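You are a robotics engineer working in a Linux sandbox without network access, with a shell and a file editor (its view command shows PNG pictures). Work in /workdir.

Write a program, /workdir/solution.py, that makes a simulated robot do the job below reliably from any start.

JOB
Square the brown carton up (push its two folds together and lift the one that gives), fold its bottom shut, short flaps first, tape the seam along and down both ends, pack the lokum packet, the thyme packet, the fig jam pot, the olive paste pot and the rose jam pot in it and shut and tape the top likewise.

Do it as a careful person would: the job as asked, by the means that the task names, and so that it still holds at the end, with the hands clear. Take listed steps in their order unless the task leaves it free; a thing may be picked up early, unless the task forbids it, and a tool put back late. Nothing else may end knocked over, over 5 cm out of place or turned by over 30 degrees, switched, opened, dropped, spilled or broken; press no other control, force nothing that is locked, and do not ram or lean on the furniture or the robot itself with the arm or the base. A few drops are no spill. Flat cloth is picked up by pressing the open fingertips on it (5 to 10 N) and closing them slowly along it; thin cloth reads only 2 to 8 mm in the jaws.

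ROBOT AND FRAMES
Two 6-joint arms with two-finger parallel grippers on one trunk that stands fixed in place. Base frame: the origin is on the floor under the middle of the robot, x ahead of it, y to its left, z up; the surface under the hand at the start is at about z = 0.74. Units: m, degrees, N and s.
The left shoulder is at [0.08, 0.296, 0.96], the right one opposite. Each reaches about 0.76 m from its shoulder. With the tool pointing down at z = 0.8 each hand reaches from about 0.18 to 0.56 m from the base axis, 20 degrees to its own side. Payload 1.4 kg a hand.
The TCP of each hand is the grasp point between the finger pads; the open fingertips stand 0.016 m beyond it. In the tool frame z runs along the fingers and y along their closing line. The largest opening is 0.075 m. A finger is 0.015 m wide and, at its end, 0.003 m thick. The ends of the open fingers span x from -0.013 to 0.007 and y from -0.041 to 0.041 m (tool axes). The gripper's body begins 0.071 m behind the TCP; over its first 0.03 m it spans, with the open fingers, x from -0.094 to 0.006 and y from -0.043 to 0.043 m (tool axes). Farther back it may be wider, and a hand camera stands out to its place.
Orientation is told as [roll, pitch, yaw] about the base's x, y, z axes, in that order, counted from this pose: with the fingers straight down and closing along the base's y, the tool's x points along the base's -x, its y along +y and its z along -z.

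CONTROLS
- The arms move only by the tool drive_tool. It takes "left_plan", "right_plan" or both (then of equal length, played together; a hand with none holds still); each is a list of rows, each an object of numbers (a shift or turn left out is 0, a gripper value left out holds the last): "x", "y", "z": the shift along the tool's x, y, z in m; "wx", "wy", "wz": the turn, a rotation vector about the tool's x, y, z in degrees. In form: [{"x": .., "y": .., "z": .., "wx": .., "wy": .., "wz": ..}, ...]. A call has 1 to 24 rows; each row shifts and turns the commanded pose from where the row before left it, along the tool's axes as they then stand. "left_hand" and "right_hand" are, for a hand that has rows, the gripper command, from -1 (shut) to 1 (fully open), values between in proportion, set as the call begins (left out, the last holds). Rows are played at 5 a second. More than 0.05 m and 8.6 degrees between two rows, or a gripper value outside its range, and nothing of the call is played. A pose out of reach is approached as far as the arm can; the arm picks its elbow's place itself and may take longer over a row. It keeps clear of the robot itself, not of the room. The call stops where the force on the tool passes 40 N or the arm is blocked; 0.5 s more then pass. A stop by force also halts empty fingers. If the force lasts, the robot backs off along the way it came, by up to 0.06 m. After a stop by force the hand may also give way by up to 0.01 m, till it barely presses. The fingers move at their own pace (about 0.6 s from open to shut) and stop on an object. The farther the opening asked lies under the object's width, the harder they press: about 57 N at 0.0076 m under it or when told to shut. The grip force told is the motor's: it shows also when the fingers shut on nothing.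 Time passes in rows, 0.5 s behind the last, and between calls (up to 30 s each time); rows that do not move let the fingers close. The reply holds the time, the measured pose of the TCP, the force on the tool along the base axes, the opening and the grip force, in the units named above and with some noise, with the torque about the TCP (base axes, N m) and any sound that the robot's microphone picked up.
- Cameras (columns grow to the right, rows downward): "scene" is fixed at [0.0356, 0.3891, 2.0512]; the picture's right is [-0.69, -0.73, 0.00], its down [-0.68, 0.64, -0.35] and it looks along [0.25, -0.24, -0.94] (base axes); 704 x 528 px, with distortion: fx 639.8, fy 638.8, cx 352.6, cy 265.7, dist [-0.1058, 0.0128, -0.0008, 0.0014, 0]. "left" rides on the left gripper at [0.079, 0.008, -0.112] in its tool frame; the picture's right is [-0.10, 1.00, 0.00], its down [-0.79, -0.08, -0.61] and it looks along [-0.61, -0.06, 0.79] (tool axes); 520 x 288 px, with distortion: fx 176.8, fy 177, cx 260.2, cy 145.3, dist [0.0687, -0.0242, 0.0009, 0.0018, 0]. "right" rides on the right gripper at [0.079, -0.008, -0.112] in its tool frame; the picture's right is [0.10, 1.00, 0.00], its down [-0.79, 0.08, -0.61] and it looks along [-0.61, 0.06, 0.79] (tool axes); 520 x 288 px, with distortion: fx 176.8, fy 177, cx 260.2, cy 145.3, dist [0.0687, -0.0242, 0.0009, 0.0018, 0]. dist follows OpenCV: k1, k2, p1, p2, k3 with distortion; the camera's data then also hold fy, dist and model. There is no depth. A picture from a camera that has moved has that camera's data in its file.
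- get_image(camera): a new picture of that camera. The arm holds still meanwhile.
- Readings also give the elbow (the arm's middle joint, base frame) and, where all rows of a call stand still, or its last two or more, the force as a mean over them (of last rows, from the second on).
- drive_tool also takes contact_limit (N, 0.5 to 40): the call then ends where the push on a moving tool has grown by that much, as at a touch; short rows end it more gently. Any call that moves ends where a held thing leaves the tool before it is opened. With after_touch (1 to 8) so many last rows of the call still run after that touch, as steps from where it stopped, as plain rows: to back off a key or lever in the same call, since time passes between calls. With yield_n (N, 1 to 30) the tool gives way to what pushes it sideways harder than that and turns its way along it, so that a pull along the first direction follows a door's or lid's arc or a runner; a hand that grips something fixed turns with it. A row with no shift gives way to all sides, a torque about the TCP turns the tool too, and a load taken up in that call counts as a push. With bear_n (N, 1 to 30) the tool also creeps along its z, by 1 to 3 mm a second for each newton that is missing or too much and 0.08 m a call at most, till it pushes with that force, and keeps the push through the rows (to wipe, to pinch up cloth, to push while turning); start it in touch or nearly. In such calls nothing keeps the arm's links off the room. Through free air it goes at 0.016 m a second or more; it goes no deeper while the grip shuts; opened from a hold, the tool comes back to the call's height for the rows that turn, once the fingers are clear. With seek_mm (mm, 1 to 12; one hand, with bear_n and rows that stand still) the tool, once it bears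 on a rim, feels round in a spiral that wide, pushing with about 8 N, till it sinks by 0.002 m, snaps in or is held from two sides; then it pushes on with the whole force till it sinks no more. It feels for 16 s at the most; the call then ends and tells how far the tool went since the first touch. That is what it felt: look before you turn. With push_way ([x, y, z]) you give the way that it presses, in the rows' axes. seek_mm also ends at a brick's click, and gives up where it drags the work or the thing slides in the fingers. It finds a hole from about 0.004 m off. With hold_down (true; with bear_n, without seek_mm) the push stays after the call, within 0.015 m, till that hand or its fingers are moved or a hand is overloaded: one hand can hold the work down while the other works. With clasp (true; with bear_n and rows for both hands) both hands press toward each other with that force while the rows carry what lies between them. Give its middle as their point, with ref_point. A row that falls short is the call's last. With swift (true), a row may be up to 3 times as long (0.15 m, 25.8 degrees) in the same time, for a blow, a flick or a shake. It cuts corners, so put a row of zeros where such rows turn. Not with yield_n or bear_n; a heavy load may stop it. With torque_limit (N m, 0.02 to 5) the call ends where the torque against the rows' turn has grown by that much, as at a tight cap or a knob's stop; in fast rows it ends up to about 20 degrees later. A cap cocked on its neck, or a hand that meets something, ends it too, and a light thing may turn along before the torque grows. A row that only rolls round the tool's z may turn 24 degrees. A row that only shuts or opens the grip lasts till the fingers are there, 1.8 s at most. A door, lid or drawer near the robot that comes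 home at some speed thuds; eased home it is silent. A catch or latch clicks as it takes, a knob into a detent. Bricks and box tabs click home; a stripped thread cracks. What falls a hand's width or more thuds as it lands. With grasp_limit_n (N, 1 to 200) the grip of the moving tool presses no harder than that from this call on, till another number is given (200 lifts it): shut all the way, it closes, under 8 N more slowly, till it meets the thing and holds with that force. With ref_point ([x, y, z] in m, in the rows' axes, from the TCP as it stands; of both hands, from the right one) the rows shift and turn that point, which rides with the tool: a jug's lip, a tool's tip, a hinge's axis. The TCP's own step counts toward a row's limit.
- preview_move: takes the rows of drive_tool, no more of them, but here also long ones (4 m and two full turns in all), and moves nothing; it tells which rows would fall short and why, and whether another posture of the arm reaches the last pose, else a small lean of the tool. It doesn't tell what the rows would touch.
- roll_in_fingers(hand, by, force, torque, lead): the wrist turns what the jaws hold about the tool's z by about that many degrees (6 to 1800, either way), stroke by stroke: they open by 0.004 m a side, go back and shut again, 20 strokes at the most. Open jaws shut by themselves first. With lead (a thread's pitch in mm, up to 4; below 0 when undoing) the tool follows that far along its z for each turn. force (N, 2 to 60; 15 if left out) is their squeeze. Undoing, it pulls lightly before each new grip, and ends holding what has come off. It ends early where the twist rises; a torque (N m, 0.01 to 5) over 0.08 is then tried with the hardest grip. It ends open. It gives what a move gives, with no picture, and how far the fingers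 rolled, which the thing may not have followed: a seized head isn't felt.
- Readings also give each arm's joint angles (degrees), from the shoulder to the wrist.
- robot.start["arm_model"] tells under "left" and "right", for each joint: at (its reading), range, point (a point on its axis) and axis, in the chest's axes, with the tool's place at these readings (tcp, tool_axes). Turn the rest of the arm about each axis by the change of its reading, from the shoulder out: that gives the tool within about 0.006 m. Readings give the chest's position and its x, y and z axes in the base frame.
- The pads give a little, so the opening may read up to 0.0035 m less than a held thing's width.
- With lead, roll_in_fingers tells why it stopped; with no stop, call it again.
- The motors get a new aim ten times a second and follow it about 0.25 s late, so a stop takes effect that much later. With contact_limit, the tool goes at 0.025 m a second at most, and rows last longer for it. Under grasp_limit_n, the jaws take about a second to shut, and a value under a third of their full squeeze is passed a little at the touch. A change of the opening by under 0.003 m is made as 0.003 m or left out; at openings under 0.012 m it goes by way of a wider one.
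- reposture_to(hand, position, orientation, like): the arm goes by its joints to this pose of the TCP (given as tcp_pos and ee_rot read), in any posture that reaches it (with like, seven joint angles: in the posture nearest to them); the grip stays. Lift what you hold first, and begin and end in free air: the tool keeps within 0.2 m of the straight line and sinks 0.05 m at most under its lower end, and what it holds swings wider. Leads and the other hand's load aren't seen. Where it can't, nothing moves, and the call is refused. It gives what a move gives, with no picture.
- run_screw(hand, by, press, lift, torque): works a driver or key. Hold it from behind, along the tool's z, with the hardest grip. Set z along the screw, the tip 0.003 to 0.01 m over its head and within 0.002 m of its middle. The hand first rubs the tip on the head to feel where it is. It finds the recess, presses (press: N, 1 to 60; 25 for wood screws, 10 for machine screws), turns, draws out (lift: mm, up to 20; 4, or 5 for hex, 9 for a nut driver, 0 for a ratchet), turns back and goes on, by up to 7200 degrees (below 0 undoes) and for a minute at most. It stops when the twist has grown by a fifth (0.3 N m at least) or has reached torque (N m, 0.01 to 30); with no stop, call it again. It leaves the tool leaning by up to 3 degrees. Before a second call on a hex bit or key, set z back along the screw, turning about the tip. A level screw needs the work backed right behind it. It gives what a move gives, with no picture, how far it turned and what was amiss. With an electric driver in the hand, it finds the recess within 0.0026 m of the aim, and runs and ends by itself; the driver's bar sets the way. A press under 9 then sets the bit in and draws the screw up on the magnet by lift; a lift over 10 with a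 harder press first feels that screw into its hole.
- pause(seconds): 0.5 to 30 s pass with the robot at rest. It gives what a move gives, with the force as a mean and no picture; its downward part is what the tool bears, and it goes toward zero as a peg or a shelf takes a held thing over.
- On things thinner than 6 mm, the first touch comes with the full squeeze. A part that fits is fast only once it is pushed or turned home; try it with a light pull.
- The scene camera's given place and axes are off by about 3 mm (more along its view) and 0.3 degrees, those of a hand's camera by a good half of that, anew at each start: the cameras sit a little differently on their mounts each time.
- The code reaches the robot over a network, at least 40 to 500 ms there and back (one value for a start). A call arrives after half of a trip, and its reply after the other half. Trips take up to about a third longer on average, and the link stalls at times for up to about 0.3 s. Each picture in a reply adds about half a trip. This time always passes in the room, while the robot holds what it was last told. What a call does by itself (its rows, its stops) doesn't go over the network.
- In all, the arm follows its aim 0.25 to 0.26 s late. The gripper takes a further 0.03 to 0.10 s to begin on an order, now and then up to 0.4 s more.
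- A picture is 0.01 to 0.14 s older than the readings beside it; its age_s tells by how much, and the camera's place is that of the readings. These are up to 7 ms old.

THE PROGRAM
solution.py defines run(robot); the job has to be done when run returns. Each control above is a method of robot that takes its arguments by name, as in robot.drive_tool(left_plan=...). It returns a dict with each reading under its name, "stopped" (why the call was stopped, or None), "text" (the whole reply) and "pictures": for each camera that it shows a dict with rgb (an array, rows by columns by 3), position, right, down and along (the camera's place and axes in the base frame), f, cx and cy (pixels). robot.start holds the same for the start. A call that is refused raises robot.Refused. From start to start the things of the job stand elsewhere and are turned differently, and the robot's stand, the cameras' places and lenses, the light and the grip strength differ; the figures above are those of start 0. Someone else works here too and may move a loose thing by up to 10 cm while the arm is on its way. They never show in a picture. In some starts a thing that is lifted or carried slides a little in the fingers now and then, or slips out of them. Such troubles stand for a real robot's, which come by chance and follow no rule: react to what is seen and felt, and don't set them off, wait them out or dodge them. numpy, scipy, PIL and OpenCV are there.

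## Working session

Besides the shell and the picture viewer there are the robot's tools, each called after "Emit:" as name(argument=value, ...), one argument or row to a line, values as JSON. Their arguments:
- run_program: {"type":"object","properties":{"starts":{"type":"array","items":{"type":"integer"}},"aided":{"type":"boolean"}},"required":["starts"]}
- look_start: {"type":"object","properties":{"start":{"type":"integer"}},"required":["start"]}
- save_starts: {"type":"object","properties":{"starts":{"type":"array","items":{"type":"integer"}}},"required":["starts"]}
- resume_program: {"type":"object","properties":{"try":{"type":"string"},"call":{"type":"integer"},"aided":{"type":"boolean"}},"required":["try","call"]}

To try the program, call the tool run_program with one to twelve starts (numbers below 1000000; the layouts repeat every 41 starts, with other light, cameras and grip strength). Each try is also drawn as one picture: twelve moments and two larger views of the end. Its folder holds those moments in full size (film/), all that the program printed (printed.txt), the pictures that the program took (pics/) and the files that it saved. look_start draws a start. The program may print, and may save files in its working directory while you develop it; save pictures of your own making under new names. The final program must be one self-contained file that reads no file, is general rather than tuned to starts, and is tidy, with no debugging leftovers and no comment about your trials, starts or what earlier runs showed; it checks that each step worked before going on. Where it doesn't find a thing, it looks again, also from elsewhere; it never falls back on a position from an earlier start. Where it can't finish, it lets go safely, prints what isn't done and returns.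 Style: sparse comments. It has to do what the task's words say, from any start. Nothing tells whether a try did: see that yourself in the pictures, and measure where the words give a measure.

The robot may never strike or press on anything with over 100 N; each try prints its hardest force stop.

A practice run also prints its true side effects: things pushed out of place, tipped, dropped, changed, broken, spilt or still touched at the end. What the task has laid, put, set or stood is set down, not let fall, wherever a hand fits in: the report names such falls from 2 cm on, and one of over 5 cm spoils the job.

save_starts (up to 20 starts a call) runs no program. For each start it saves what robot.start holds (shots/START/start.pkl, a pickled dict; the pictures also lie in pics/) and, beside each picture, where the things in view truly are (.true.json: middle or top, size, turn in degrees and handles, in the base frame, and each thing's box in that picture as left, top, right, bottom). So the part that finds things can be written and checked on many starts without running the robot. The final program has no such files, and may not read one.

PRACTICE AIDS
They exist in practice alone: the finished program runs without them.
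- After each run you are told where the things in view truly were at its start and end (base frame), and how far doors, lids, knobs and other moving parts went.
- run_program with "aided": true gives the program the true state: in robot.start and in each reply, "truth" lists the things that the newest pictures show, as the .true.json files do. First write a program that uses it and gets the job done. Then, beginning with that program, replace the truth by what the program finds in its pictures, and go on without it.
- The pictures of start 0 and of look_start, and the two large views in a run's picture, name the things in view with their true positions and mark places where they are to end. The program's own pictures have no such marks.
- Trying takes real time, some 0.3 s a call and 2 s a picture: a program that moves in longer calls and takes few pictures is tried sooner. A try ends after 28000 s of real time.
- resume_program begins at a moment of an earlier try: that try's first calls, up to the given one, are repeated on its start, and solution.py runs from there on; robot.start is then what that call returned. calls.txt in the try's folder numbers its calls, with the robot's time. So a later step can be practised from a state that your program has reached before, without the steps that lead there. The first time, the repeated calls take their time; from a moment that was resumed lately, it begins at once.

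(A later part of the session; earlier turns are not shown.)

```bash
cd /workdir && cat steps.py
```

```text
from table import *

# ---------------------------------------------------------------- the job

def finger_at(point, R, width):
    """The pose that has the end of the lower finger at the point."""
    return tip_at(point, R, V(-0.001, -np.sign(R[2, 1]) * (width / 2 + 0.002), 0.016))


def flap_push(hinge, tool, angle, force=0, gap=0, radius=0.058, along=0, way=1):
    """The fingertips on a flap, to fold it in (way 1) or out (way -1). One that leans out is first pushed level."""
    face = hinge @ Pose(ry(angle) @ V(0, 0, FLAP), ry(max(angle, 0) if way > 0 else angle))
    return Aim(tip_at(face @ V(-CARD / 2 - way * (0.0065 + gap), along, radius - FLAP), tool), way * force * face.R[:, 0])


def flap_grip(carton, along, lean, flip, angle=-3):
    """The tool pinching the front flap."""
    flap = carton.hinge('front') @ Pose(R=ry(angle))
    return flap @ tip_at(V(-CARD / 2, along, FLAP - 0.025), rx(lean) @ rz(90 * flip) @ DOWN)


def gun_at(frame, y, z, lean, tilt=0):
    """The gun with its roller over the seam, its handle leaning the way it goes."""
    R = ry(tilt) @ -np.column_stack([V(0, sind(lean), cosd(lean)), V(0, cosd(lean), -sind(lean)), X])
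    return frame @ Pose(V(0, y, z) - R @ ROLLER, R)


SIDE_GRIPS = {'left': (0.05, -45, -1), 'right': (-0.05, 40, 1)}
SHORT = {'left': 'near', 'right': 'far'}
# Across and along the carton, and the hand's lean.
SLOTS = {'thyme packet': (0.029, 0.054, 3), 'lokum packet': (-0.029, 0.051, 3), 'fig jam pot': (0, -0.02, 15),
         'rose jam pot': (0.03, -0.064, 30), 'olive paste pot': (-0.03, -0.064, 30)}


class Job(Tidier):
    ledge = 0.0045

    def pin(self):
        """Pins the edge of the flat carton's lower layer, which stands out a little. False if the finger missed it."""
        def at(x, z):
            return finger_at(self.carton.frame @ V(x, 0.068, z), self.carton.frame.R @ axes(V(sind(32), 0, -cosd(32)), x=Y), 0.002)

        def height():
            return (self.left.pose @ at(0, 0).inv() @ (self.carton.frame @ V(0, 0.068, 0)))[2] - TABLE

        self.approach('left', [0], lambda _: [at(-0.135, 0.045)], 0, self.see)
        self.reach('left', at(-0.14, 0.015))
        self.move('left', at(-0.138, 0), Aim(at(-0.138, 0), -10 * Z), speed=0.03, wait=1)
        table = height()
        z = table + 0.005
        self.move('left', Aim(at(-0.138, 0), -Z), at(-0.136, z), at(-0.123, z), speed=0.03, wait=1)
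        hs = [height() - table]
        while height() < table + self.ledge and z < table + 0.016:
            z += 0.0012
            self.move('left', at(-0.122, z), wait=1)
            hs.append(height() - table)
        self.move('left', at(-0.114, z), speed=0.03, wait=1)
        hs.append(height() - table)
        self.move('left', Aim(at(-0.114, z - 0.003), 2 * self.carton.frame.R[:, 0] - 10 * Z), speed=0.03, wait=1)
        layers = round((height() - table) / CARD)
        self.note('pin', table, *hs, height() - table)
        self.ledge -= 0.0013 * np.sign(layers - 1)
        return layers == 1

    def open_flat(self):
        """Lifts the far fold while the lower layer is pinned, and bends the walls well past square."""
        def under(y, z):
            return finger_at(frame @ V(-0.105, y, z), frame.R @ rz(np.interp(y, (-0.12, 0), (0, 15))) @ axes(Y - Z, x=-X), 0.075)

        def lift(angle, force):
            normal = V(0, sind(angle), cosd(angle))
            return Aim(under(*(V(0, -0.03, 0.0035) + 0.123 * V(0, -cosd(angle), sind(angle)) - 0.005 * normal)[1:]), force * frame.R @ normal)

        frame = self.carton.frame
        self.travel('right', under(-0.2, 0.06), 0.075)
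        if pinned := self.pin():
            frame = self.carton.frame
            self.move('right', under(-0.2, 0.06), under(-0.195, 0.014), speed=0.08)
            self.move('right', Aim(under(-0.19, 0), -Z), Aim(under(-0.158, 0), frame.R[:, 1] - 0.5 * Z), speed=0.03, wait=1)
            self.move('right', *[lift(angle, 2) for angle in (8, 17, 30)], speed=0.03)
            self.move('right', *[lift(angle, 2.5) for angle in range(45, 121, 15)], speed=0.06, wait=8)
            self.move('right', lift(100, 1), lift(80, 1), lift(60, 0), lift(40, 0), lift(40, 0).pose + frame.R @ V(-0.02, -0.05, 0.05), speed=0.07)
            self.carton = self.carton.but(angle=55, keep='front')
        pose = self.left.aim.pose
        self.move('left', pose, pose + frame.R @ V(-0.02, 0, 0.015), pose + frame.R @ V(-0.05, 0.04, 0.1), speed=0.1)
        self.see(loose=['angle'] if pinned else [])

    def stand_up(self):
        """Hooks the upper flap of the lying carton, pinches it and stands the carton up by it."""
        def at(frame, point, pitch, width=0):
            R = ry(pitch) @ axes(V(cosd(3), sind(3), 0), y=-Z)
            return frame @ tip_at(point + 0.026 * ry(pitch)[:, 0], R, V(-0.003, width / 2, 0.016))

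        def hook(raised, width=0, shift=(0, 0, 0)):
            edge = self.carton.hinge('back') @ V(-CARD / 2, 0, FLAP)
            point = tall * X + ry(raised) @ V(-tall, 0, edge[2] - TABLE)
            return at(on_table(*edge[:2], self.carton.place[2]), point + shift, 25, width)

        tall = WALL + 2 * FLAP
        goal = on_table(self.fold_spot[0] + 0.025, self.fold_spot[1], 0)
        self.approach('right', [0], lambda _: [hook(0, 0.05, (-0.05, 0, -0.008))], 0.05, self.see)
        self.reach('right', hook(0, 0.05, (-0.05, 0, -0.008)))
        self.move('right', hook(0, 0.05, (0, 0, -0.008)), speed=0.06)
        self.move('right', hook(3, 0.022), hook(12, 0.022), speed=0.07, grip={'right': 0.022})
        self.move('right', hook(20), speed=0.07, grip={'right': 0}, wait=1, grasp_limit_n=200)
        if self.right.width < 0.001:
            return False
        start, end = hook(20), at(goal, tall * Z, 84)
        self.move('right', *[start.toward(end, t) + (0.008 + 0.03 * sind(180 * t) + 0.012 * (t < 1)) * Z for t in (0.25, 0.5, 0.75, 1)], wait=1)
        self.move('right', Aim(end, -1.0 * Z), speed=0.04, wait=1)
        held = self.right.width > 0.001
        self.move('right', end + 0.002 * Z, wait=1, grip={'right': 0.012})
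        self.rig.jaws('right', 0.045)
        self.move('right', end + V(-0.015, 0, 0.045), end + V(-0.04, -0.15, 0.04))
        upright = Carton('open', [*place_of(goal), self.carton.angle, 0, 0, 0, 0])
        self.carton = upright.but(upright.place + (goal.p + 0.018 * X - upright.hinge('back').p) * V(1, 1, 0))
        self.see()
        return held

    def square_up(self):
        self.place_flat()
        for _ in range(6):
            if self.carton.angle < 40:
                self.open_flat()
        if self.carton.angle < 40:
            raise Trouble('the flat carton does not open')
        self.park('left')
        if not self.stand_up():
            raise Trouble('the carton does not stand up')

    def take_flap(self, hand, grips, goal=None):
        """Pinches the front flap, in a way that reaches the goal too."""
        def aims(grip):
            poses = [flap_grip(self.carton.but(place), *grip) for place in (self.carton.place, self.carton.place if goal is None else goal)]
            return [back(poses[0], 0.025) + 0.03 * Z, *poses, back(poses[1], 0.025) + 0.03 * Z]

        for _ in range(3):
            grip = self.approach(hand, grips, aims, 0.04, self.see, cost=lambda grip: 0.1 * abs(grip[1]) + 100 * abs(grip[0]))
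            self.move(hand, *aims(grip)[:2], speed=0.08)
            if self.rig.jaws(hand, 0, 40) > 0.001:
                self.move(hand, Aim(aims(grip)[1], -1.5 * Z))
                return grip
            self.leave_flap(hand)
        raise Trouble('the front flap is not to be taken')

    def leave_flap(self, hand):
        pose = self.arms[hand].aim.pose
        self.move(hand, pose)
        self.rig.jaws(hand, 0.035)
        self.move(hand, back(pose, 0.025) + 0.03 * Z, speed=0.1)

    def lead(self, hand, grip, goal):
        """Slides the carton to a place by the flap that the hand holds."""
        way = [self.carton.but(place) for place in np.linspace(self.carton.place, goal, 4)]
        self.follow(0.09, **{hand: [Aim(flap_grip(carton, *grip), -1.5 * Z) for carton in way[1:] + way[-1:]]})
        self.carton = way[-1]

    def shift(self, goal):
        grip = self.take_flap('right', list(product((-0.04, 0, 0.04), range(-40, 41, 10), (1, -1))), goal)
        self.lead('right', grip, goal)
        self.leave_flap('right')

    def fold_short(self, hand):
        """Pushes a short flap in with both open fingers, which squares the walls too, and creases it."""
        def push(angle, force=0, gap=0):
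            hinge = square.hinge(wall)
            lean, spin = np.interp(angle, (0, 120, 150), ((45, 34, 27), (32, 25, 24))[hand == 'right']), (3, 8)[hand == 'right']
            tool = turn(SIDE[hand] * spin * hinge.R @ ry(angle)[:, 0]) @ hinge.R @ leaning(0, lean)
            return flap_push(hinge, tool, angle, force, gap, along=-SIDE[hand] * np.interp(angle, (30, 75), (0.012, 0.003)))

        wall = SHORT[hand]
        for _ in range(3):
            square, start = self.carton.but(angle=90, keep='front'), max(0, self.carton.flaps[wall] - 10)
            gap = 0.025 + 0.1 * max(0, cosd(self.carton.angle) / sind(self.carton.angle)) * (hand == 'right')
            self.travel(hand, push(start, 0, gap), 0.075)
            self.move(hand, push(start, 0, gap - 0.02), push(start, 2), *[push(angle, 4.5) for angle in range(15, 121, 15) if angle > start], speed=0.06)
            self.sweep({hand: push}, (130, 138, 144, 144), lambda _: 5, 7.5)
            self.note('crease', wall)
            self.robot.pause(seconds=15)
            self.move(hand, *map(push, (120, 100, 80)), push(50, 0, 0.02), push(50, 0, 0.02).pose + 0.03 * SIDE[hand] * square.frame.R[:, 1] + 0.04 * Z, speed=0.1)
            self.carton = square.but(**{wall: 88})
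            self.see(loose=['angle', wall])
            if self.carton.flaps[wall] > 78:
                return
        raise Trouble(f'the {wall} short flap does not stay folded')

    def fold_longs(self):
        """The right hand straddles the front flap and holds the far flap down till the back flap lies on it."""
        def push(wall, angle, force=0, gap=0):
            tool, along = (leaning(10, 37), -0.01) if wall == 'front' else (leaning(-110, 48), 0.035)
            return flap_push(self.carton.hinge(wall), self.carton.frame.R @ tool, angle, force, gap, np.interp(angle, (40, 88), (0.06, 0.055)), along)

        def straddle(angle=0, force=0, up=0):
            pose = self.carton.frame @ tip_at(V(-0.055 - 0.1 * up, -0.048, self.carton.rim - 0.002 + up), leaning(-90, 16 if self.carton.stance == 'open' else 5))
            return Aim(pose, force * cosd(angle) * self.carton.frame.R[:, 0] - 2 * Z * (up == 0))

        def force(angle):
            return np.interp(angle, (0, 20, 90), (0, 5, 8))

        rear, front = partial(push, 'back'), partial(push, 'front')
        angles = (6, 14, 24, 36, 50, 65, 78, 88, 88)
        self.approach('left', [0], lambda _: [rear(0, 0, 0.025)], 0, lambda: self.see('scene', 'left'))
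        self.approach('right', [0], lambda _: [straddle(up=0.085)], 0.04, lambda: self.see('scene', 'right'))
        self.move('right', straddle(up=0.085), straddle(up=0.04), straddle(), speed=0.06)
        self.move('left', rear(0, 0, 0.025), rear(0), speed=0.05)
        self.sweep({'left': rear, 'right': straddle}, angles, force, 11)
        self.note('crease', 'back', [arm.aim.force.round(1).tolist() for arm in self.arms.values()])
        self.move('left', rear(89, 12))
        self.move('right', straddle(), straddle(up=0.085), speed=0.1)
        self.carton = self.carton.but(back=89, far=90, near=90)
        self.approach('right', [0], lambda _: [front(-4, 0, 0.025)], 0, self.see)
        self.move('right', front(-4, 0, 0.025), front(-4), speed=0.05)
        self.sweep({'right': front}, angles, force, 12, {'left': self.left.aim})
        self.note('crease', 'front', [arm.aim.force.round(1).tolist() for arm in self.arms.values()])
        self.robot.pause(seconds=6)
        self.rig.move(**{hand: [push(75), push(50), push(35), push(30, 0, 0.03)] for hand, push in (('left', rear), ('right', front))}, speed=0.08)
        self.carton = self.carton.but(front=52, back=52)
        self.see(loose=['front', 'back'])
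        if min(self.carton.flaps.values()) < 35:
            raise Trouble('the long flaps do not fold')

    def fold_bottom(self):
        grip = self.take_flap('left', [SIDE_GRIPS['left']])
        self.lead('left', grip, self.carton.place + self.fold_spot - self.carton.but(angle=90, keep='front').place)
        self.see()
        self.fold_short('right')
        self.take_flap('right', [SIDE_GRIPS['right']])
        self.leave_flap('left')
        self.fold_short('left')
        self.leave_flap('right')
        self.park('left')
        self.shift(self.tape_spots['open'])
        self.fold_longs()

    def take_gun(self):
        """Turns the lying gun so that the hand can take it the way that it tapes, and lifts it."""
        def aims(_):
            pose = lying_gun(self.places['tape gun']) @ TAPING_GRIP
            return [pose + 0.07 * Z, pose]

        def handy(place):
            poses = [lying_gun(place) @ grip + z * Z for grip in (TAPING_GRIP, gun_grip(-0.08, 25, -1)) for z in (0, 0.07)]
            return min(map(self.right.room, poses)) > 12

        for _ in range(3):
            if min(map(self.right.room, aims(0))) < 5:
                goal = next(filter(handy, self.spots('tape gun', range(-30, 91, 10), ())), None)
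                if goal is None:
                    raise Trouble('there is no room to turn the tape gun')
                self.slide_gun(goal)
            self.travel('right', aims(0)[0], 0.06)
            self.locate('tape gun', 'right')
            if min(map(self.right.room, aims(0))) < 5 or aims(0)[0].gap(self.right.aim.pose)[0] > 0.02:
                continue
            self.reach('right', aims(0)[0])
            self.reach('right', aims(0)[1], speed=0.08)
            if 0.018 < self.rig.jaws('right', 0, 200) < 0.027:
                self.right.load, self.held['right'] = (4.5, TAPING_GRIP.inv() @ V(0.02, -0.005, 0)), placed(TAPING_GRIP.inv(), GUN_BALLS)
                self.move('right', aims(0)[1] + 0.1 * Z, speed=0.08)
                self.gun_rest = self.places.pop('tape gun')
                return
            self.rig.jaws('right', 0.06)
            self.move('right', aims(0)[0])
        raise Trouble('the tape gun is not to be taken')

    def lay_gun(self):
        pose = lying_gun(self.gun_rest) @ TAPING_GRIP
        self.travel('right', pose + 0.08 * Z)
        self.move('right', pose + 0.012 * Z, speed=0.1)
        self.move('right', pose, speed=0.03)
        self.right.load, self.held['right'], self.places['tape gun'] = None, NOTHING, self.gun_rest
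        self.move('right', pose - 0.002 * Z, speed=0.03)
        self.rig.jaws('right', 0.06)
        self.move('right', pose + 0.07 * Z)

    def hold_flaps(self):
        """Presses both long flaps down with the open left hand."""
        def press(angle, force):
            point = V(0, 0.05, self.carton.rim + CARD + 0.031 * cosd(angle) / sind(angle))
            return Aim(self.carton.frame @ tip_at(point, leaning(-90, 35)), -force * Z)

        self.approach('left', [0], lambda _: [press(45, 0).pose + 0.03 * Z], 0.075, lambda: self.see('scene', 'left'))
        self.move('left', press(45, 0), press(55, 2), press(70, 8), press(88, 14), speed=0.06, wait=1)
        self.carton = self.carton.but(front=89, back=89, near=90, far=90)
        self.see('scene', 'left')

    def run_tape(self):
        """Up the far wall, along the seam and down the near wall, where the blade cuts."""
        def roll(y, z, lean, ahead=0, down=0, tilt=0):
            return Aim(gun_at(frame, y, z, lean, tilt) @ TAPING_GRIP, frame.R @ V(0, ahead, -down), TAPING_GRIP.inv() @ ROLLER)

        def roller():
            return frame.inv() @ self.right.pose @ TAPING_GRIP.inv() @ ROLLER

        def hold(force, up=0, out=0):
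            return Aim(frame @ tip_at(V(out, -0.025, top + up), leaning(-150, 52)), force * frame.R @ V(0, 0.2, -1))

        frame, top = self.carton.frame, self.carton.rim + CARD
        z = top + 0.038
        self.travel('right', roll(-0.085, z + 0.01, -5))
        self.move('right', roll(-0.085, z, -5), speed=0.05)
        self.note('gun over')
        lag = roller()[2] - z
        while z > top - 0.02 and roller()[2] - z < lag + 0.0045:
            z -= 0.006
            self.move('right', roll(-0.085, z, -5), speed=0.05)
            lag = min(lag, roller()[2] - z)
        level = roller()[2]
        self.move('right', roll(-0.085, level + 0.012, -5), roll(-0.14, level + 0.012, -5), roll(-0.14, level - 0.07, -8), speed=0.08)
        self.move('right', roll(-0.118, level - 0.07, -8), roll(-0.118, level - 0.07, -8, 5), speed=0.04, wait=1)
        wall = roller()[1]
        self.note('gun wall', level - top, wall)
        self.follow(right=[roll(wall, level - depth, -6, 5) for depth in (0.06, 0.042, 0.03, 0.025)])
        wall = roller()[1]
        self.move('right', roll(wall, level - 0.025, -6), roll(wall - 0.004, level - 0.02, -5), roll(wall - 0.002, level + 0.004, -5),
                  roll(wall + 0.021, level + 0.004, -5), speed=0.04)
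        self.follow(right=[roll(wall + 0.021, level, -5, 0, 0.01), roll(wall + 0.021, level, -5, 0, 5.5),
                           roll(wall + 0.04, level, 5, 0, 6), roll(wall + 0.06, level + 0.002, 15, 0, 6)])
        self.note('gun top')
        pose = self.left.aim.pose
        self.move('left', pose, pose + frame.R @ V(0, 0.01, 0.03))
        self.move('left', frame @ tip_at(V(0.12, 0.07, top + 0.06), leaning(-120, 55)), grip={'left': 0})
        for y, lean in ((-0.02, 28), (0.02, 42), (0.055, 55), (0.08, 62)):
            self.follow(0.05, 1.5, right=[roll(y, roller()[2], lean, 0, 6)])
        self.move('left', hold(0, 0.04, 0.06), hold(0, 0.025, 0.015), hold(0, 0.008))
        self.move('left', hold(0), hold(14), speed=0.05)
        self.note('gun end')
        level = roller()[2]
        for y in np.arange(0.086, 0.14, 0.008):
            self.follow(drag=1.5, right=[roll(y, level, 65, 0, 4.8)])
            if roller()[2] < level - 0.012:
                break
        y = wall + 0.232
        for depth in np.arange(0.024, 0.06, 0.006):
            self.follow(drag=2.5, right=[roll(y + 0.005, level - depth, 66, tilt=3)])
            if roller()[2] < level - 0.025:
                break
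        self.follow(drag=1.5, right=[roll(y, level - 0.03, 66, -2.5, tilt=3), roll(y, level - 0.032, 66, -5.5, tilt=3)])
        y = roller()[1]
        self.follow(drag=2.5, right=[roll(y, level - depth, 71 - 180 * depth, -6, tilt=depth * 120) for depth in (0.042, 0.054, 0.066)])
        self.note('gun down')
        self.follow(right=[roll(roller()[1], level - 0.066, lean, -4, tilt=8) for lean in (48, 33)])
        y = roller()[1]
        self.move('right', roll(y, level - 0.066, 33, tilt=8), roll(y + 0.025, level - 0.055, 40, tilt=8), roll(y + 0.03, level + 0.02, 45), speed=0.08)
        self.move('left', hold(0), hold(0, 0.05, 0.03))

    def tape(self):
        self.take_gun()
        self.hold_flaps()
        self.run_tape()
        self.park('left')
        self.lay_gun()
        self.see(loose=['front', 'back'])
        if min(self.carton.flaps.values()) < 75:
            raise Trouble('the tape does not hold')

    def turn_over(self):
        """Lifts the carton between two fingertips under its centre of weight, so that it swings over."""
        def pivot(hand, option, y, z, gap=0, force=0):
            side, point = SIDE[hand], V(0.004, 0, 0.016)
            pose = tip_at(V(side * (WIDE / 2 + CARD + gap), y, z), leaning(90 + 90 * side + option[0], option[1]), point)
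            return Aim(self.carton.frame @ pose, -side * force * self.carton.frame.R[:, 0], point)

        def both(*way, **options):
            self.rig.move(**{hand: [pivot(hand, chosen[hand], *at) for at in way] for hand in SIDE}, **options)

        chosen, options = {}, list(product(range(-50, 51, 10), range(50, 80, 5)))
        for hand in SIDE:
            inside = (self.carton.frame @ Pose((0, 0, 0.13)), V(WIDE / 2 - 0.002, LONG / 2 + 0.04, 0.14))
            space = self.space(skip=['carton'], more=[inside])
            chosen[hand] = self.approach(hand, options, lambda option: [pivot(hand, option, 0.012, *at) for at in ((0.082, 0.025), (0.082,), (0.16,))],
                                         0, lambda: self.see('scene', hand), space=space, cost=lambda option: 0.1 * abs(option[0]), ample=10)
        both((0.012, 0.082, 0.025), (0.012, 0.082, 0.002), (0.012, 0.082, 0, 5), speed=0.05, wait=1)
        both((-0.008, 0.112, 0, 5), (-0.018, 0.16, 0, 5), speed=0.06, wait=10)
        self.note('hanging')
        both((-0.018, 0.125, 0, 5), (-0.012, 0.088, 0, 5), speed=0.05)
        both((-0.012, 0.088), (-0.012, 0.094, 0.025), speed=0.05)
        self.carton = Carton('sealed', [*self.carton.place, 90, 0, 0, 0, 0])
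        self.see()

    def splay(self):
        """Bends the short flaps outward, to make room for the hand."""
        def push(hand, angle, force=0, gap=0):
            azimuth, leans = ((-90, (8, 0)), (-30, (12, 25)))[hand == 'right']
            tool = self.carton.frame.R @ leaning(azimuth, np.interp(-angle, (0, 70), leans))
            return flap_push(self.carton.hinge(SHORT[hand]), tool, angle, force, gap, 0.056, way=-1)

        for hand in SIDE:
            self.approach(hand, [0], lambda _: [push(hand, 0, 0, 0.012).pose + 0.04 * Z], 0, lambda: self.see('scene', hand))
        self.rig.move(**{hand: [push(hand, 0, 0, 0.012).pose + 0.04 * Z, push(hand, 0, 0, 0.012), push(hand, 0)] for hand in SIDE}, speed=0.07)
        self.sweep({hand: partial(push, hand) for hand in SIDE}, range(-10, -71, -15), lambda angle: np.interp(-angle, (0, 20, 70), (0, 3, 4)), 7)
        self.robot.pause(seconds=6)
        self.rig.move(**{hand: [push(hand, -55), push(hand, -25), push(hand, -25).pose + 0.04 * Z] for hand in SIDE}, speed=0.1)
        self.carton = self.carton.but(near=-39, far=-39)
        self.see(loose=['near', 'far'])

    def pack_good(self, name):
        _, half, is_round = GOODS[name]
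        across, along, lean = SLOTS[name]
        along -= 0.018 * (not is_round)

        def pick(option):
            pose = good_grip(name, self.places[name], *option)
            return [back(pose, 0.06), pose, pose + 0.06 * Z]

        def put(x, y, z, lean):
            return self.carton.frame @ tip_at(V(x, y, z + 2 * half[2] - 0.011), ry(-400 * x) @ leaning(-90, lean), HOLD)

        width = 2 * half[1] + 0.024
        option = self.approach('left', good_grips(name, self.places[name]), pick, width, lambda: self.locate(name, 'left'),
                               space=self.space('left', (name, 'tray')), cost=lambda option: 0.3 * abs(option[1] - lean))
        self.reach('left', pick(option)[0])
        self.move('left', pick(option)[1], speed=0.07, wait=1)
        self.rig.jaws('left', 0, 12)
        self.move('left', pick(option)[2])
        if self.left.width < 2 * half[1] - 0.008:
            return False
        del self.places[name]
        self.held['left'] = np.array([[*HOLD + 0.012 * Z, 0.035]])
        self.travel('left', put(0, -0.03, 0.195, 25))
        self.see('scene', 'left')
        way = [put(0, -0.03, 0.195, 25), put(0, np.clip(along, -0.04, 0), 0.12, max(lean, 15)), put(0.8 * across, along, 0.062, lean)]
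        self.move('left', *way, speed=0.08)
        self.reach('left', way[-1], 0.003)
        self.move('left', put(across, along, 0.02, lean), Aim(put(across, along, 0.013, lean), -Z), speed=0.05, wait=1)
        self.note('put', name)
        self.rig.jaws('left', self.left.width + 0.012)
        self.held['left'] = NOTHING
        self.move('left', *way[::-1], speed=0.12)
        self.note('left', name)
        return True

    def pack(self):
        self.park('left')
        self.shift(self.pack_spot)
        self.splay()
        self.park('right')
        for name in SLOTS:
            if not any(self.pack_good(name) for _ in range(3)):
                raise Trouble(f'the {name} is not to be taken')

    def fold_top_shorts(self):
        def push(hand, angle, force=0, gap=0):
            lean = np.interp(angle, (-20, 40, 100, 145), (0, 38, 38, 30))
            tool = leaning(-90, lean) if hand == 'left' else ry(-12) @ rx(lean) @ leaning(55, 0)
            return flap_push(self.carton.hinge(SHORT[hand]), self.carton.frame.R @ tool, angle if hand == 'left' else min(angle, 122), force, gap, 0.053)

        start = min(self.carton.flaps['near'], self.carton.flaps['far'])
        for hand in SIDE:
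            self.approach(hand, [0], lambda _: [push(hand, start, 0, 0.018)], 0, lambda: self.see('scene', hand))
        self.rig.move(**{hand: [push(hand, start, 0, 0.018), push(hand, start)] for hand in SIDE}, speed=0.06)
        self.sweep({hand: partial(push, hand) for hand in SIDE}, [*np.arange(start + 12, 135, 18), 142, 150],
                   lambda angle: np.interp(angle - start, (0, 20, 130), (0, 3, 4.5)), 7)
        self.robot.pause(seconds=12)
        self.rig.move(**{hand: [*(push(hand, angle) for angle in (130, 110, 90)), push(hand, 60, 0, 0.01),
                                push(hand, 60, 0, 0.01).pose + 0.04 * Z + 0.02 * SIDE[hand] * self.carton.frame.R[:, 1]] for hand in SIDE}, speed=0.1)
        self.carton = self.carton.but(near=90, far=72)
        self.see(loose=['near', 'far'])

    def fold_top(self):
        self.fold_top_shorts()
        self.park('left')
        self.shift(self.tape_spots['sealed'])
        self.fold_longs()

    def put_back(self):
        self.slide_gun(self.homes['tape gun'])
        home = Space([(on_table(*self.homes['tray']), BULK['tray'])])
        for shift in np.arange(0, 0.3, 0.02):
            goal = self.carton.place - shift * Y
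            if home.clearance(box_balls(on_table(*goal), V(WIDE / 2, LONG / 2, 0.001), 0.012)).min() > 0.015:
                break
        self.drag(goal, self.carton.rim + CARD, [(0, 0)], (WIDE / 2, LONG / 2))
        self.park('right')
        self.slide_tray(self.homes['tray'])
        self.park('left')

    def note(self, *words):
        pass
```

```bash
cd /workdir && cat table.py room.py
```

```text
from work import *

# ---------------------------------------------------------------- setting the table in order

ROLLER = V(0.142, -0.057, 0)
GUN_BALLS = np.array([[x, -0.023, 0, 0.019] for x in np.linspace(-0.14, -0.02, 6)]
                     + [[0.037 + 0.03 * cosd(a), 0.003 + 0.03 * sind(a), 0, 0.034] for a in range(0, 360, 60)]
                     + [[0.13, -0.047, -0.012, 0.022], [0.13, -0.047, 0.012, 0.022], [0.1, -0.04, 0, 0.03]])
HOLD = V(-0.003, 0, 0.006)
FLAT, FLAT_SPOTS = (0.122, 0.172), list(product((0, -0.04, 0.04), (0, -0.05, 0.05)))


def gun_grip(along, lean, flip):
    """The tool in the gun's axes; with a flip of 1 its camera faces the roller."""
    return tip_at(V(along, -0.023, -0.018), axes(V(sind(lean), 0, -cosd(lean)), x=flip * X))


TAPING_GRIP = gun_grip(-0.045, 15, 1)


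def back(pose, by):
    return pose @ Pose((0, 0, -by))


def carried(place, start, goal):
    """Where a place gets to on a thing that goes from start to goal."""
    return place_of(on_table(*goal) @ on_table(*start).inv() @ on_table(*place))


def good_grips(name, place):
    """The ways to take a good, as azimuth and lean."""
    azimuths = range(-180, 180, 15) if GOODS[name][2] else (place[2], place[2] + 180)
    radial = heading(place[:2] - V(0.06, 0.3))
    return [(azimuth, lean) for azimuth in azimuths if abs(wrap(azimuth - radial)) < 112 for lean in range(0, 36, 5)]


def good_grip(name, place, azimuth, lean):
    """Packets are taken beyond their middle, so that the hand stays clear of the carton's near wall."""
    _, half, is_round = GOODS[name]
    point = standing_good(name, place).p + (half[2] - 0.011) * Z + 0.018 * (not is_round) * rz(azimuth)[:, 0]
    return tip_at(point, leaning(azimuth, lean), HOLD)


class Tidier(Worker):
    def look_round(self):
        views = self.survey()
        self.front = find_front(views)
        leaflet = self.seek('leaflet', 'right', lambda views: find_leaflet(views, self.front), V(self.front + 0.42, -0.15), views)
        self.things['unknown'][1:], self.things['leaflet'] = [], leaflet_boxes(leaflet)
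        self.rear = leaflet[0] + (leaflet[1] + 0.08) * np.tan(np.radians(leaflet[2]))
        self.carton = flat_carton(self.seek('carton', 'right', find_flat, V(self.front + 0.2, -0.2), views))
        self.locate('tape gun', 'right', views, V(self.front + 0.25, -0.55), 0.27)
        self.locate('lokum packet', 'left', views, V(self.front + 0.28, 0.2), 0.36)
        self.watch('left', ring(V(*self.places['lokum packet'][:2], TABLE), 0.15, 0.03), 0.36)
        close = self.views('scene', 'left')
        self.locate('tray', 'left', views + close, self.places['lokum packet'], 0.12)
        for name in GOODS:
            self.locate(name, 'left', close, self.places['tray'], 0.13)
        self.homes = dict(self.places)
        self.ground = chart(views + close, 'wood', 0)
        for place, half in [(self.carton.place, V(0.12, 0.17)), *((place, BULK[name]) for name, place in self.places.items())]:
            self.ground[(abs(on_table(*place).inv() @ GRID)[..., :2] < half[:2] + 0.012).all(-1)] = 1
        del self.things['unknown']
        self.plan_spots()

    def plan_spots(self):
        self.flat_spot = V(np.clip(self.rear - 0.132, 0.412, max(0.44, self.front + 0.155)), -0.09, 0)
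        self.fold_spot = V(max(self.front + 0.09, 0.41), -0.12, 0)
        x = np.clip(self.rear - 0.13, 0.41, 0.422)
        self.tape_spots = {'open': V(x, -0.08, 56), 'sealed': V(x, -0.08, 46)}
        x = np.clip(self.front + 0.105, 0.37, 0.43)
        y = 0.3 - np.sqrt(0.467 ** 2 - (x - 0.06) ** 2)
        self.pack_spot = V(x, y, heading(V(x - 0.06, y - 0.3)) + 90)

    def spots(self, name, turns, skip, around=0.24):
        """Places for a thing on the bare table, clear of the others and of the work on the carton; the nearest first."""
        here, half = self.places[name], BULK[name]
        work = [(on_table(*self.flat_spot), V(0.135, 0.19, 0.1)), (on_table(*self.tape_spots['sealed']), V(0.09, 0.16, 0.1)),
                (on_table(*self.pack_spot), V(0.085, 0.115, 0.1))]
        others, work = self.space(skip=('table', name, *skip)), Space(work)
        footprint = box_balls(Pose((0, 0, 0.01)), V(*half[:2], 0.001), 0.012)
        shifts = np.arange(-around, around + 0.01, 0.02)
        for shift in sorted(product(shifts, shifts, turns), key=lambda d: np.hypot(d[0], d[1]) + 0.0006 * abs(d[2])):
            balls = placed(on_table(*here + shift), footprint)
            if lookup(self.ground, (balls[None, :, 1::-1] - GRID[0, 0, 1::-1]) / CELL).clip(-0.5, 0.5).mean() > 0.36:
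                if work.clearance(balls).min() > -0.004 and others.clearance(balls).min() > 0.002:
                    yield here + shift

    def slide(self, hand, name, goal, grips, grip, width, least, along=()):
        """Pinches a loose thing and slides it to a place, with the things along that stand on it."""
        def aims(option):
            way = self.slide_way(tuple(self.places[name]), tuple(goal), tuple(BULK[name]), (name, *along))
            poses = [on_table(*place) @ grip(*option) for place in way]
            return [poses[0] + 0.06 * Z, *poses, poses[-1] + 0.06 * Z]

        def look():
            before = self.places[name]
            self.locate(name, hand)
            if name == 'tray':
                self.places[name][2] = before[2] + wrap(self.places[name][2] - before[2], 180)
            for other in along:
                self.places[other] = carried(self.places[other], before, self.places[name])

        for attempt in range(5):
            miss = self.places[name] - goal
            if np.hypot(*miss[:2]) < 0.018 and abs(wrap(miss[2])) < 7:
                return
            if attempt == 4:
                raise Trouble(f'the {name} does not get to its place')
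            way = aims(self.approach(hand, grips(), aims, width, look, space=self.space(hand, (name, *along)), cost=lambda option: 0.1 * abs(option[1])))
            self.reach(hand, way[1] + 0.02 * Z)
            self.reach(hand, way[1], speed=0.04)
            start = self.places[name]
            if self.rig.jaws(hand, 0, 40) > least:
                self.follow(0.08, **{hand: [Aim(pose, 0.5 * Z) for pose in way[2:-1] + way[-2:-1]]})
                self.move(hand, way[-2] + self.bias[hand] / 2)
                for other in (name, *along):
                    self.places[other] = carried(self.places[other], start, goal)
            self.rig.jaws(hand, width)
            self.move(hand, self.arms[hand].aim.pose + 0.06 * Z, speed=0.1)
            look()

    def slide_gun(self, goal):
        grips = list(product((-0.05, -0.08, -0.11), (10, 25, 35, 45), (-1, 1)))
        self.slide('right', 'tape gun', goal, lambda: grips, lambda *way: Pose(0.029 * Z) @ gun_grip(*way), 0.06, 0.015)

    def slide_tray(self, goal):
        def grip(wall, lean, along, flip):
            return Pose(R=rz(wall)) @ tip_at(V(TRAY[wall % 180 // 90] - 0.002, along, 0.006), rx(lean) @ rz(90 * flip) @ DOWN)

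        def grips():
            frame, goods = on_table(*self.places['tray']), Space([TOP] + [(on_table(*self.places[name]), BULK[name]) for name in inside])
            ways = [(wall, lean, along * (TRAY[1 - wall % 180 // 90] - 0.025), flip) for wall in range(0, 360, 90)
                    for lean in range(-45, 46, 15) for along in (0, -0.5, 0.5, -1, 1) for flip in (1, -1)]
            return [way for way in ways if np.delete(goods.clearance(placed(frame @ grip(*way), hand_balls(0.024))), FINGERTIPS).min() > -0.003
                    and all(np.linalg.norm((frame @ grip(*way)).p[:2] - self.places[name][:2]) > 0.045 for name in inside)]

        inside = [name for name in GOODS if name in self.places]
        self.slide('left', 'tray', goal, grips, grip, 0.024, 0.0008, inside)

    def clear_tray(self):
        """Brings the goods within reach and the tray out of the way."""
        def in_reach(place, most):
            goods = {name: carried(self.places[name], self.places['tray'], place) for name in GOODS}
            return all(any(self.left.room(good_grip(name, at, *way)) > 8 for way in good_grips(name, at) if way[1] == most - 10 * (not GOODS[name][2]))
                       for name, at in goods.items())

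        for place in self.spots('tray', range(-90, 91, 15), GOODS):
            if in_reach(place, 30):
                return self.slide_tray(place)
        raise Trouble('there is no room for the tray')

    def drag(self, goal, height, spots, half):
        """Drags the carton along, without turning it, with the open fingertips pressed on it."""
        def aims(option):
            x, y, roll, lean = option
            way = self.slide_way(tuple(self.carton.place), (*goal[:2], self.carton.place[2]), half, ())
            poses = [on_table(*place) @ tip_at(V(x, y, height), leaning(roll, lean)) for place in way]
            return [poses[0] + 0.07 * Z, *poses, poses[-1] + 0.05 * Z]

        options = [(*spot, roll, lean) for spot in spots for roll in range(0, 360, 30) for lean in (0, 15, 30)]
        for attempt in range(6):
            if np.hypot(*(self.carton.place - goal)[:2]) < 0.012 + 0.003 * attempt:
                return
            way = aims(self.approach('right', options, aims, 0.075, lambda: self.see('scene', 'right'),
                                     cost=lambda option: 100 * np.hypot(*option[:2]) + 0.15 * option[3]))
            self.move('right', way[1] + 0.012 * Z, speed=0.1)
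            self.move('right', way[1], Aim(way[1], -8 * Z), speed=0.04, wait=1)
            touch = self.right.tip
            self.follow(0.07, 2.5, right=[Aim(pose, -8 * Z) for pose in way[2:-1] + way[-2:-1]])
            self.carton = self.carton.but(self.carton.place + (self.right.tip - touch) * V(1, 1, 0))
            self.move('right', Aim(self.right.pose, -4 * Z), self.right.pose + 0.07 * Z, speed=0.1)
            self.see('scene', 'right')
        raise Trouble('the carton does not get to its place')

    def spin_flat(self, goal):
        """Slides and turns the flat carton under the fingertips of both hands."""
        def aims(hand, option):
            way = self.slide_way(tuple(self.carton.place), tuple(goal), FLAT, ())
            point = rz(-way[:, 2].mean()) @ V(0, 0.095 * SIDE[hand], 0.009)
            poses = [tip_at(on_table(*place) @ point, leaning(*option)) for place in way]
            return [poses[0] + 0.06 * Z, *poses, poses[-1] + 0.05 * Z]

        chosen = {}
        self.park('right')
        for hand in SIDE:
            options = list(product(-SIDE[hand] * np.arange(10, 91, 20), (10, 20, 30, 40)))
            space = self.space(hand, ['carton'], passing=aims('left', chosen['left']) if chosen else ())
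            chosen[hand] = self.approach(hand, options, partial(aims, hand), 0, lambda: self.see('scene', hand), space=space,
                                         cost=lambda option: 0.2 * option[1] - 0.03 * abs(option[0]) + 3)
        ways = {hand: aims(hand, option) for hand, option in chosen.items()}
        self.rig.move(**{hand: way[1] + 0.012 * Z for hand, way in ways.items()}, speed=0.1)
        self.rig.move(**{hand: [way[1], Aim(way[1], -6 * Z)] for hand, way in ways.items()}, speed=0.04, wait=1)
        self.follow(0.07, 2.5, **{hand: [Aim(pose, -6 * Z) for pose in way[2:-1] + way[-2:-1]] for hand, way in ways.items()})
        self.rig.move(**{hand: [Aim(arm.pose, -3 * Z), arm.pose + 0.06 * Z] for hand, arm in self.arms.items()}, speed=0.1)
        self.carton = self.carton.but(goal)
        self.see()

    def place_flat(self):
        """Brings the flat carton to its spot; one that lies askew is turned where there is room for that."""
        def worth(shift):
            gaps = [space.clearance(placed(on_table(*(self.flat_spot + shift)[:2], yaw), outline)).min() for yaw in np.linspace(yaws, 0, 7)]
            return min(*gaps, 0.008) - 0.1 * np.linalg.norm(shift)

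        space, outline = self.space(skip=('table', 'carton')), box_balls(Pose((0, 0, 0.01)), V(*FLAT, 0.001), 0.012)
        for _ in range(8):
            yaws = wrap(self.carton.place[2])
            spot = self.flat_spot + max((V(x, y, 0) for x in np.arange(0, -0.11, -0.02) for y in (0, -0.02, -0.04)), key=worth)
            if abs(yaws) < 7:
                self.park('left')
                return self.drag(self.flat_spot, 0.008, FLAT_SPOTS, FLAT)
            if np.hypot(*(self.carton.place - spot)[:2]) > 0.04:
                self.park('left')
                self.drag(spot, 0.008, FLAT_SPOTS, FLAT)
            self.spin_flat(V(*spot[:2], self.carton.place[2] - 50 * np.sign(yaws)) if abs(yaws) > 60 else self.flat_spot + V(0, 0, self.carton.place[2] - yaws))
        raise Trouble('the flat carton does not turn')
from eyes import *

# ---------------------------------------------------------------- the things on the table

TRAY = V(0.135, 0.075, 0.008)
# Colour, half sizes, and whether it is round.
GOODS = {
    'lokum packet': ('purple', V(0.04, 0.023, 0.015), False),
    'thyme packet': ('yellow', V(0.035, 0.022, 0.017), False),
    'fig jam pot': ('amber', V(0.023, 0.023, 0.0215), True),
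    'olive paste pot': ('green', V(0.023, 0.023, 0.0215), True),
    'rose jam pot': ('white', V(0.023, 0.023, 0.0215), True),
}
# Half the length, half the width, and the height.
BULK = {'tray': V(0.135, 0.075, 0.012), 'tape gun': V(0.154, 0.065, 0.058),
        **{name: half * V(0.88, 0.88, 2) + 0.004 * Z if is_round else half * V(1, 1, 2) + 0.004 * Z for name, (_, half, is_round) in GOODS.items()}}


def find_front(views):
    """The table's front edge."""
    votes = chart(views, 'wood', 0)[:, abs(GRID[0, :, 1] + 0.3) < 0.35]
    return GRID[np.cumsum(np.percentile(votes, 70, axis=1))[:80].argmin(), 0, 0]


def leaflet_face(x):
    return [(on_table(*x) @ Pose(R=ry(-61)) @ Pose((0.152, 0, 0)), V(0.152, 0.212, 0.001))]


def leaflet_boxes(x):
    return [(leaflet_face(x)[0][0], V(0.156, 0.216, 0.005)), (on_table(*x) @ Pose((0.13, 0, 0)), V(0.08, 0.216, 0.09))]


def find_leaflet(views, front):
    def foot(u, v):
        return patch(u - 0.012, v, 0.012, 0.21) - 0.5 * patch(u + 0.012, v, 0.012, 0.21) - 0.5 * patch(u - 0.004, abs(v) - 0.23, 0.008, 0.016)

    x, score = search([(chart(views, 'pale', 0), foot)], range(-36, 37, 4), abs(GRID[..., 0] - front - 0.42) < 0.2)
    x = climb(lambda x: overlap(views, [('pale', Boxes(leaflet_face(x)).corners())])[0], x, (0.004, 0.008, 2), 1)[0]
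    return fit_edges(views, leaflet_face, x, V(0.01, 0.02, 3))[0] if score > 0.3 else None


def gun_parts(pose):
    return [('red', [pose @ (CORNERS * V(0.064, 0.011, 0.015) + V(-0.086, -0.023, 0))]),
            ('orange', [pose @ ring(V(0.037, 0.003, 0), 0.053, -0.024, 0.024)]),
            ('red', [pose @ ring(V(0.037, 0.003, 0), 0.036, 0.025)])]


def lying_gun(x):
    return on_table(*x) + 0.029 * Z


def find_gun(views, allowed):
    red, orange = chart(views, 'red', 0.045), chart(views, 'orange', 0.045)
    x, score = search([(red, lambda u, v: patch(u + 0.086, v + 0.023, 0.06, 0.011, 0.012)),
                       (orange, lambda u, v: spot(u - 0.037, v - 0.003, 0.053, 0.016))], range(-180, 180, 6), allowed)
    if score < 0.25:
        return None
    return climb(lambda x: overlap(views, gun_parts(lying_gun(x)))[0], x, (0.004, 0.004, 2))[0]


def good_part(name, pose):
    colour, half, is_round = GOODS[name]
    return [(colour, [pose @ (ring(V(0, 0, 0), half[0], half[2] - 0.01, half[2]) if is_round else CORNERS * half)])]


def standing_good(name, x, foot=0.004):
    return on_table(*x) + (foot + GOODS[name][1][2]) * Z


def find_good(views, name, allowed):
    colour, half, is_round = GOODS[name]
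    votes = chart(views, colour, 0.002 + 2 * half[2])
    if is_round:
        x, score = search([(votes, lambda u, v: spot(u, v, half[0], 0.012))], [0], allowed)
    else:
        x, score = search([(ndi.grey_closing(votes, 7), lambda u, v: patch(u, v, *half[:2], 0.016))], range(0, 180, 10), allowed)
    if score < 0.2:
        return None
    return climb(lambda x: overlap(views, good_part(name, standing_good(name, x)))[0], x, (0.003, 0.003, 4 * (not is_round)), 3)[0]


def near(point, radius):
    return np.linalg.norm(GRID[..., :2] - point[:2], axis=-1) < radius


def find_tray(views, allowed):
    x, score = search([(-chart(views, 'wood', 0.01), lambda u, v: patch(u, v, *TRAY[:2], 0.02))], range(0, 180, 4), allowed)
    return x if score > 0.4 else None


def find_thing(views, name, allowed):
    return find_good(views, name, allowed) if name in GOODS else (find_tray if name == 'tray' else find_gun)(views, allowed)


def fit_carton(views, carton, loose=()):
    spread = V(0.008, 0.008, 4, 3, *[1e-3 if carton.stance == 'lying' else 6] * 4)
    return Carton(carton.stance, fit_edges(views, lambda x: Carton(carton.stance, x).plates(), carton.state, spread)[0])
```

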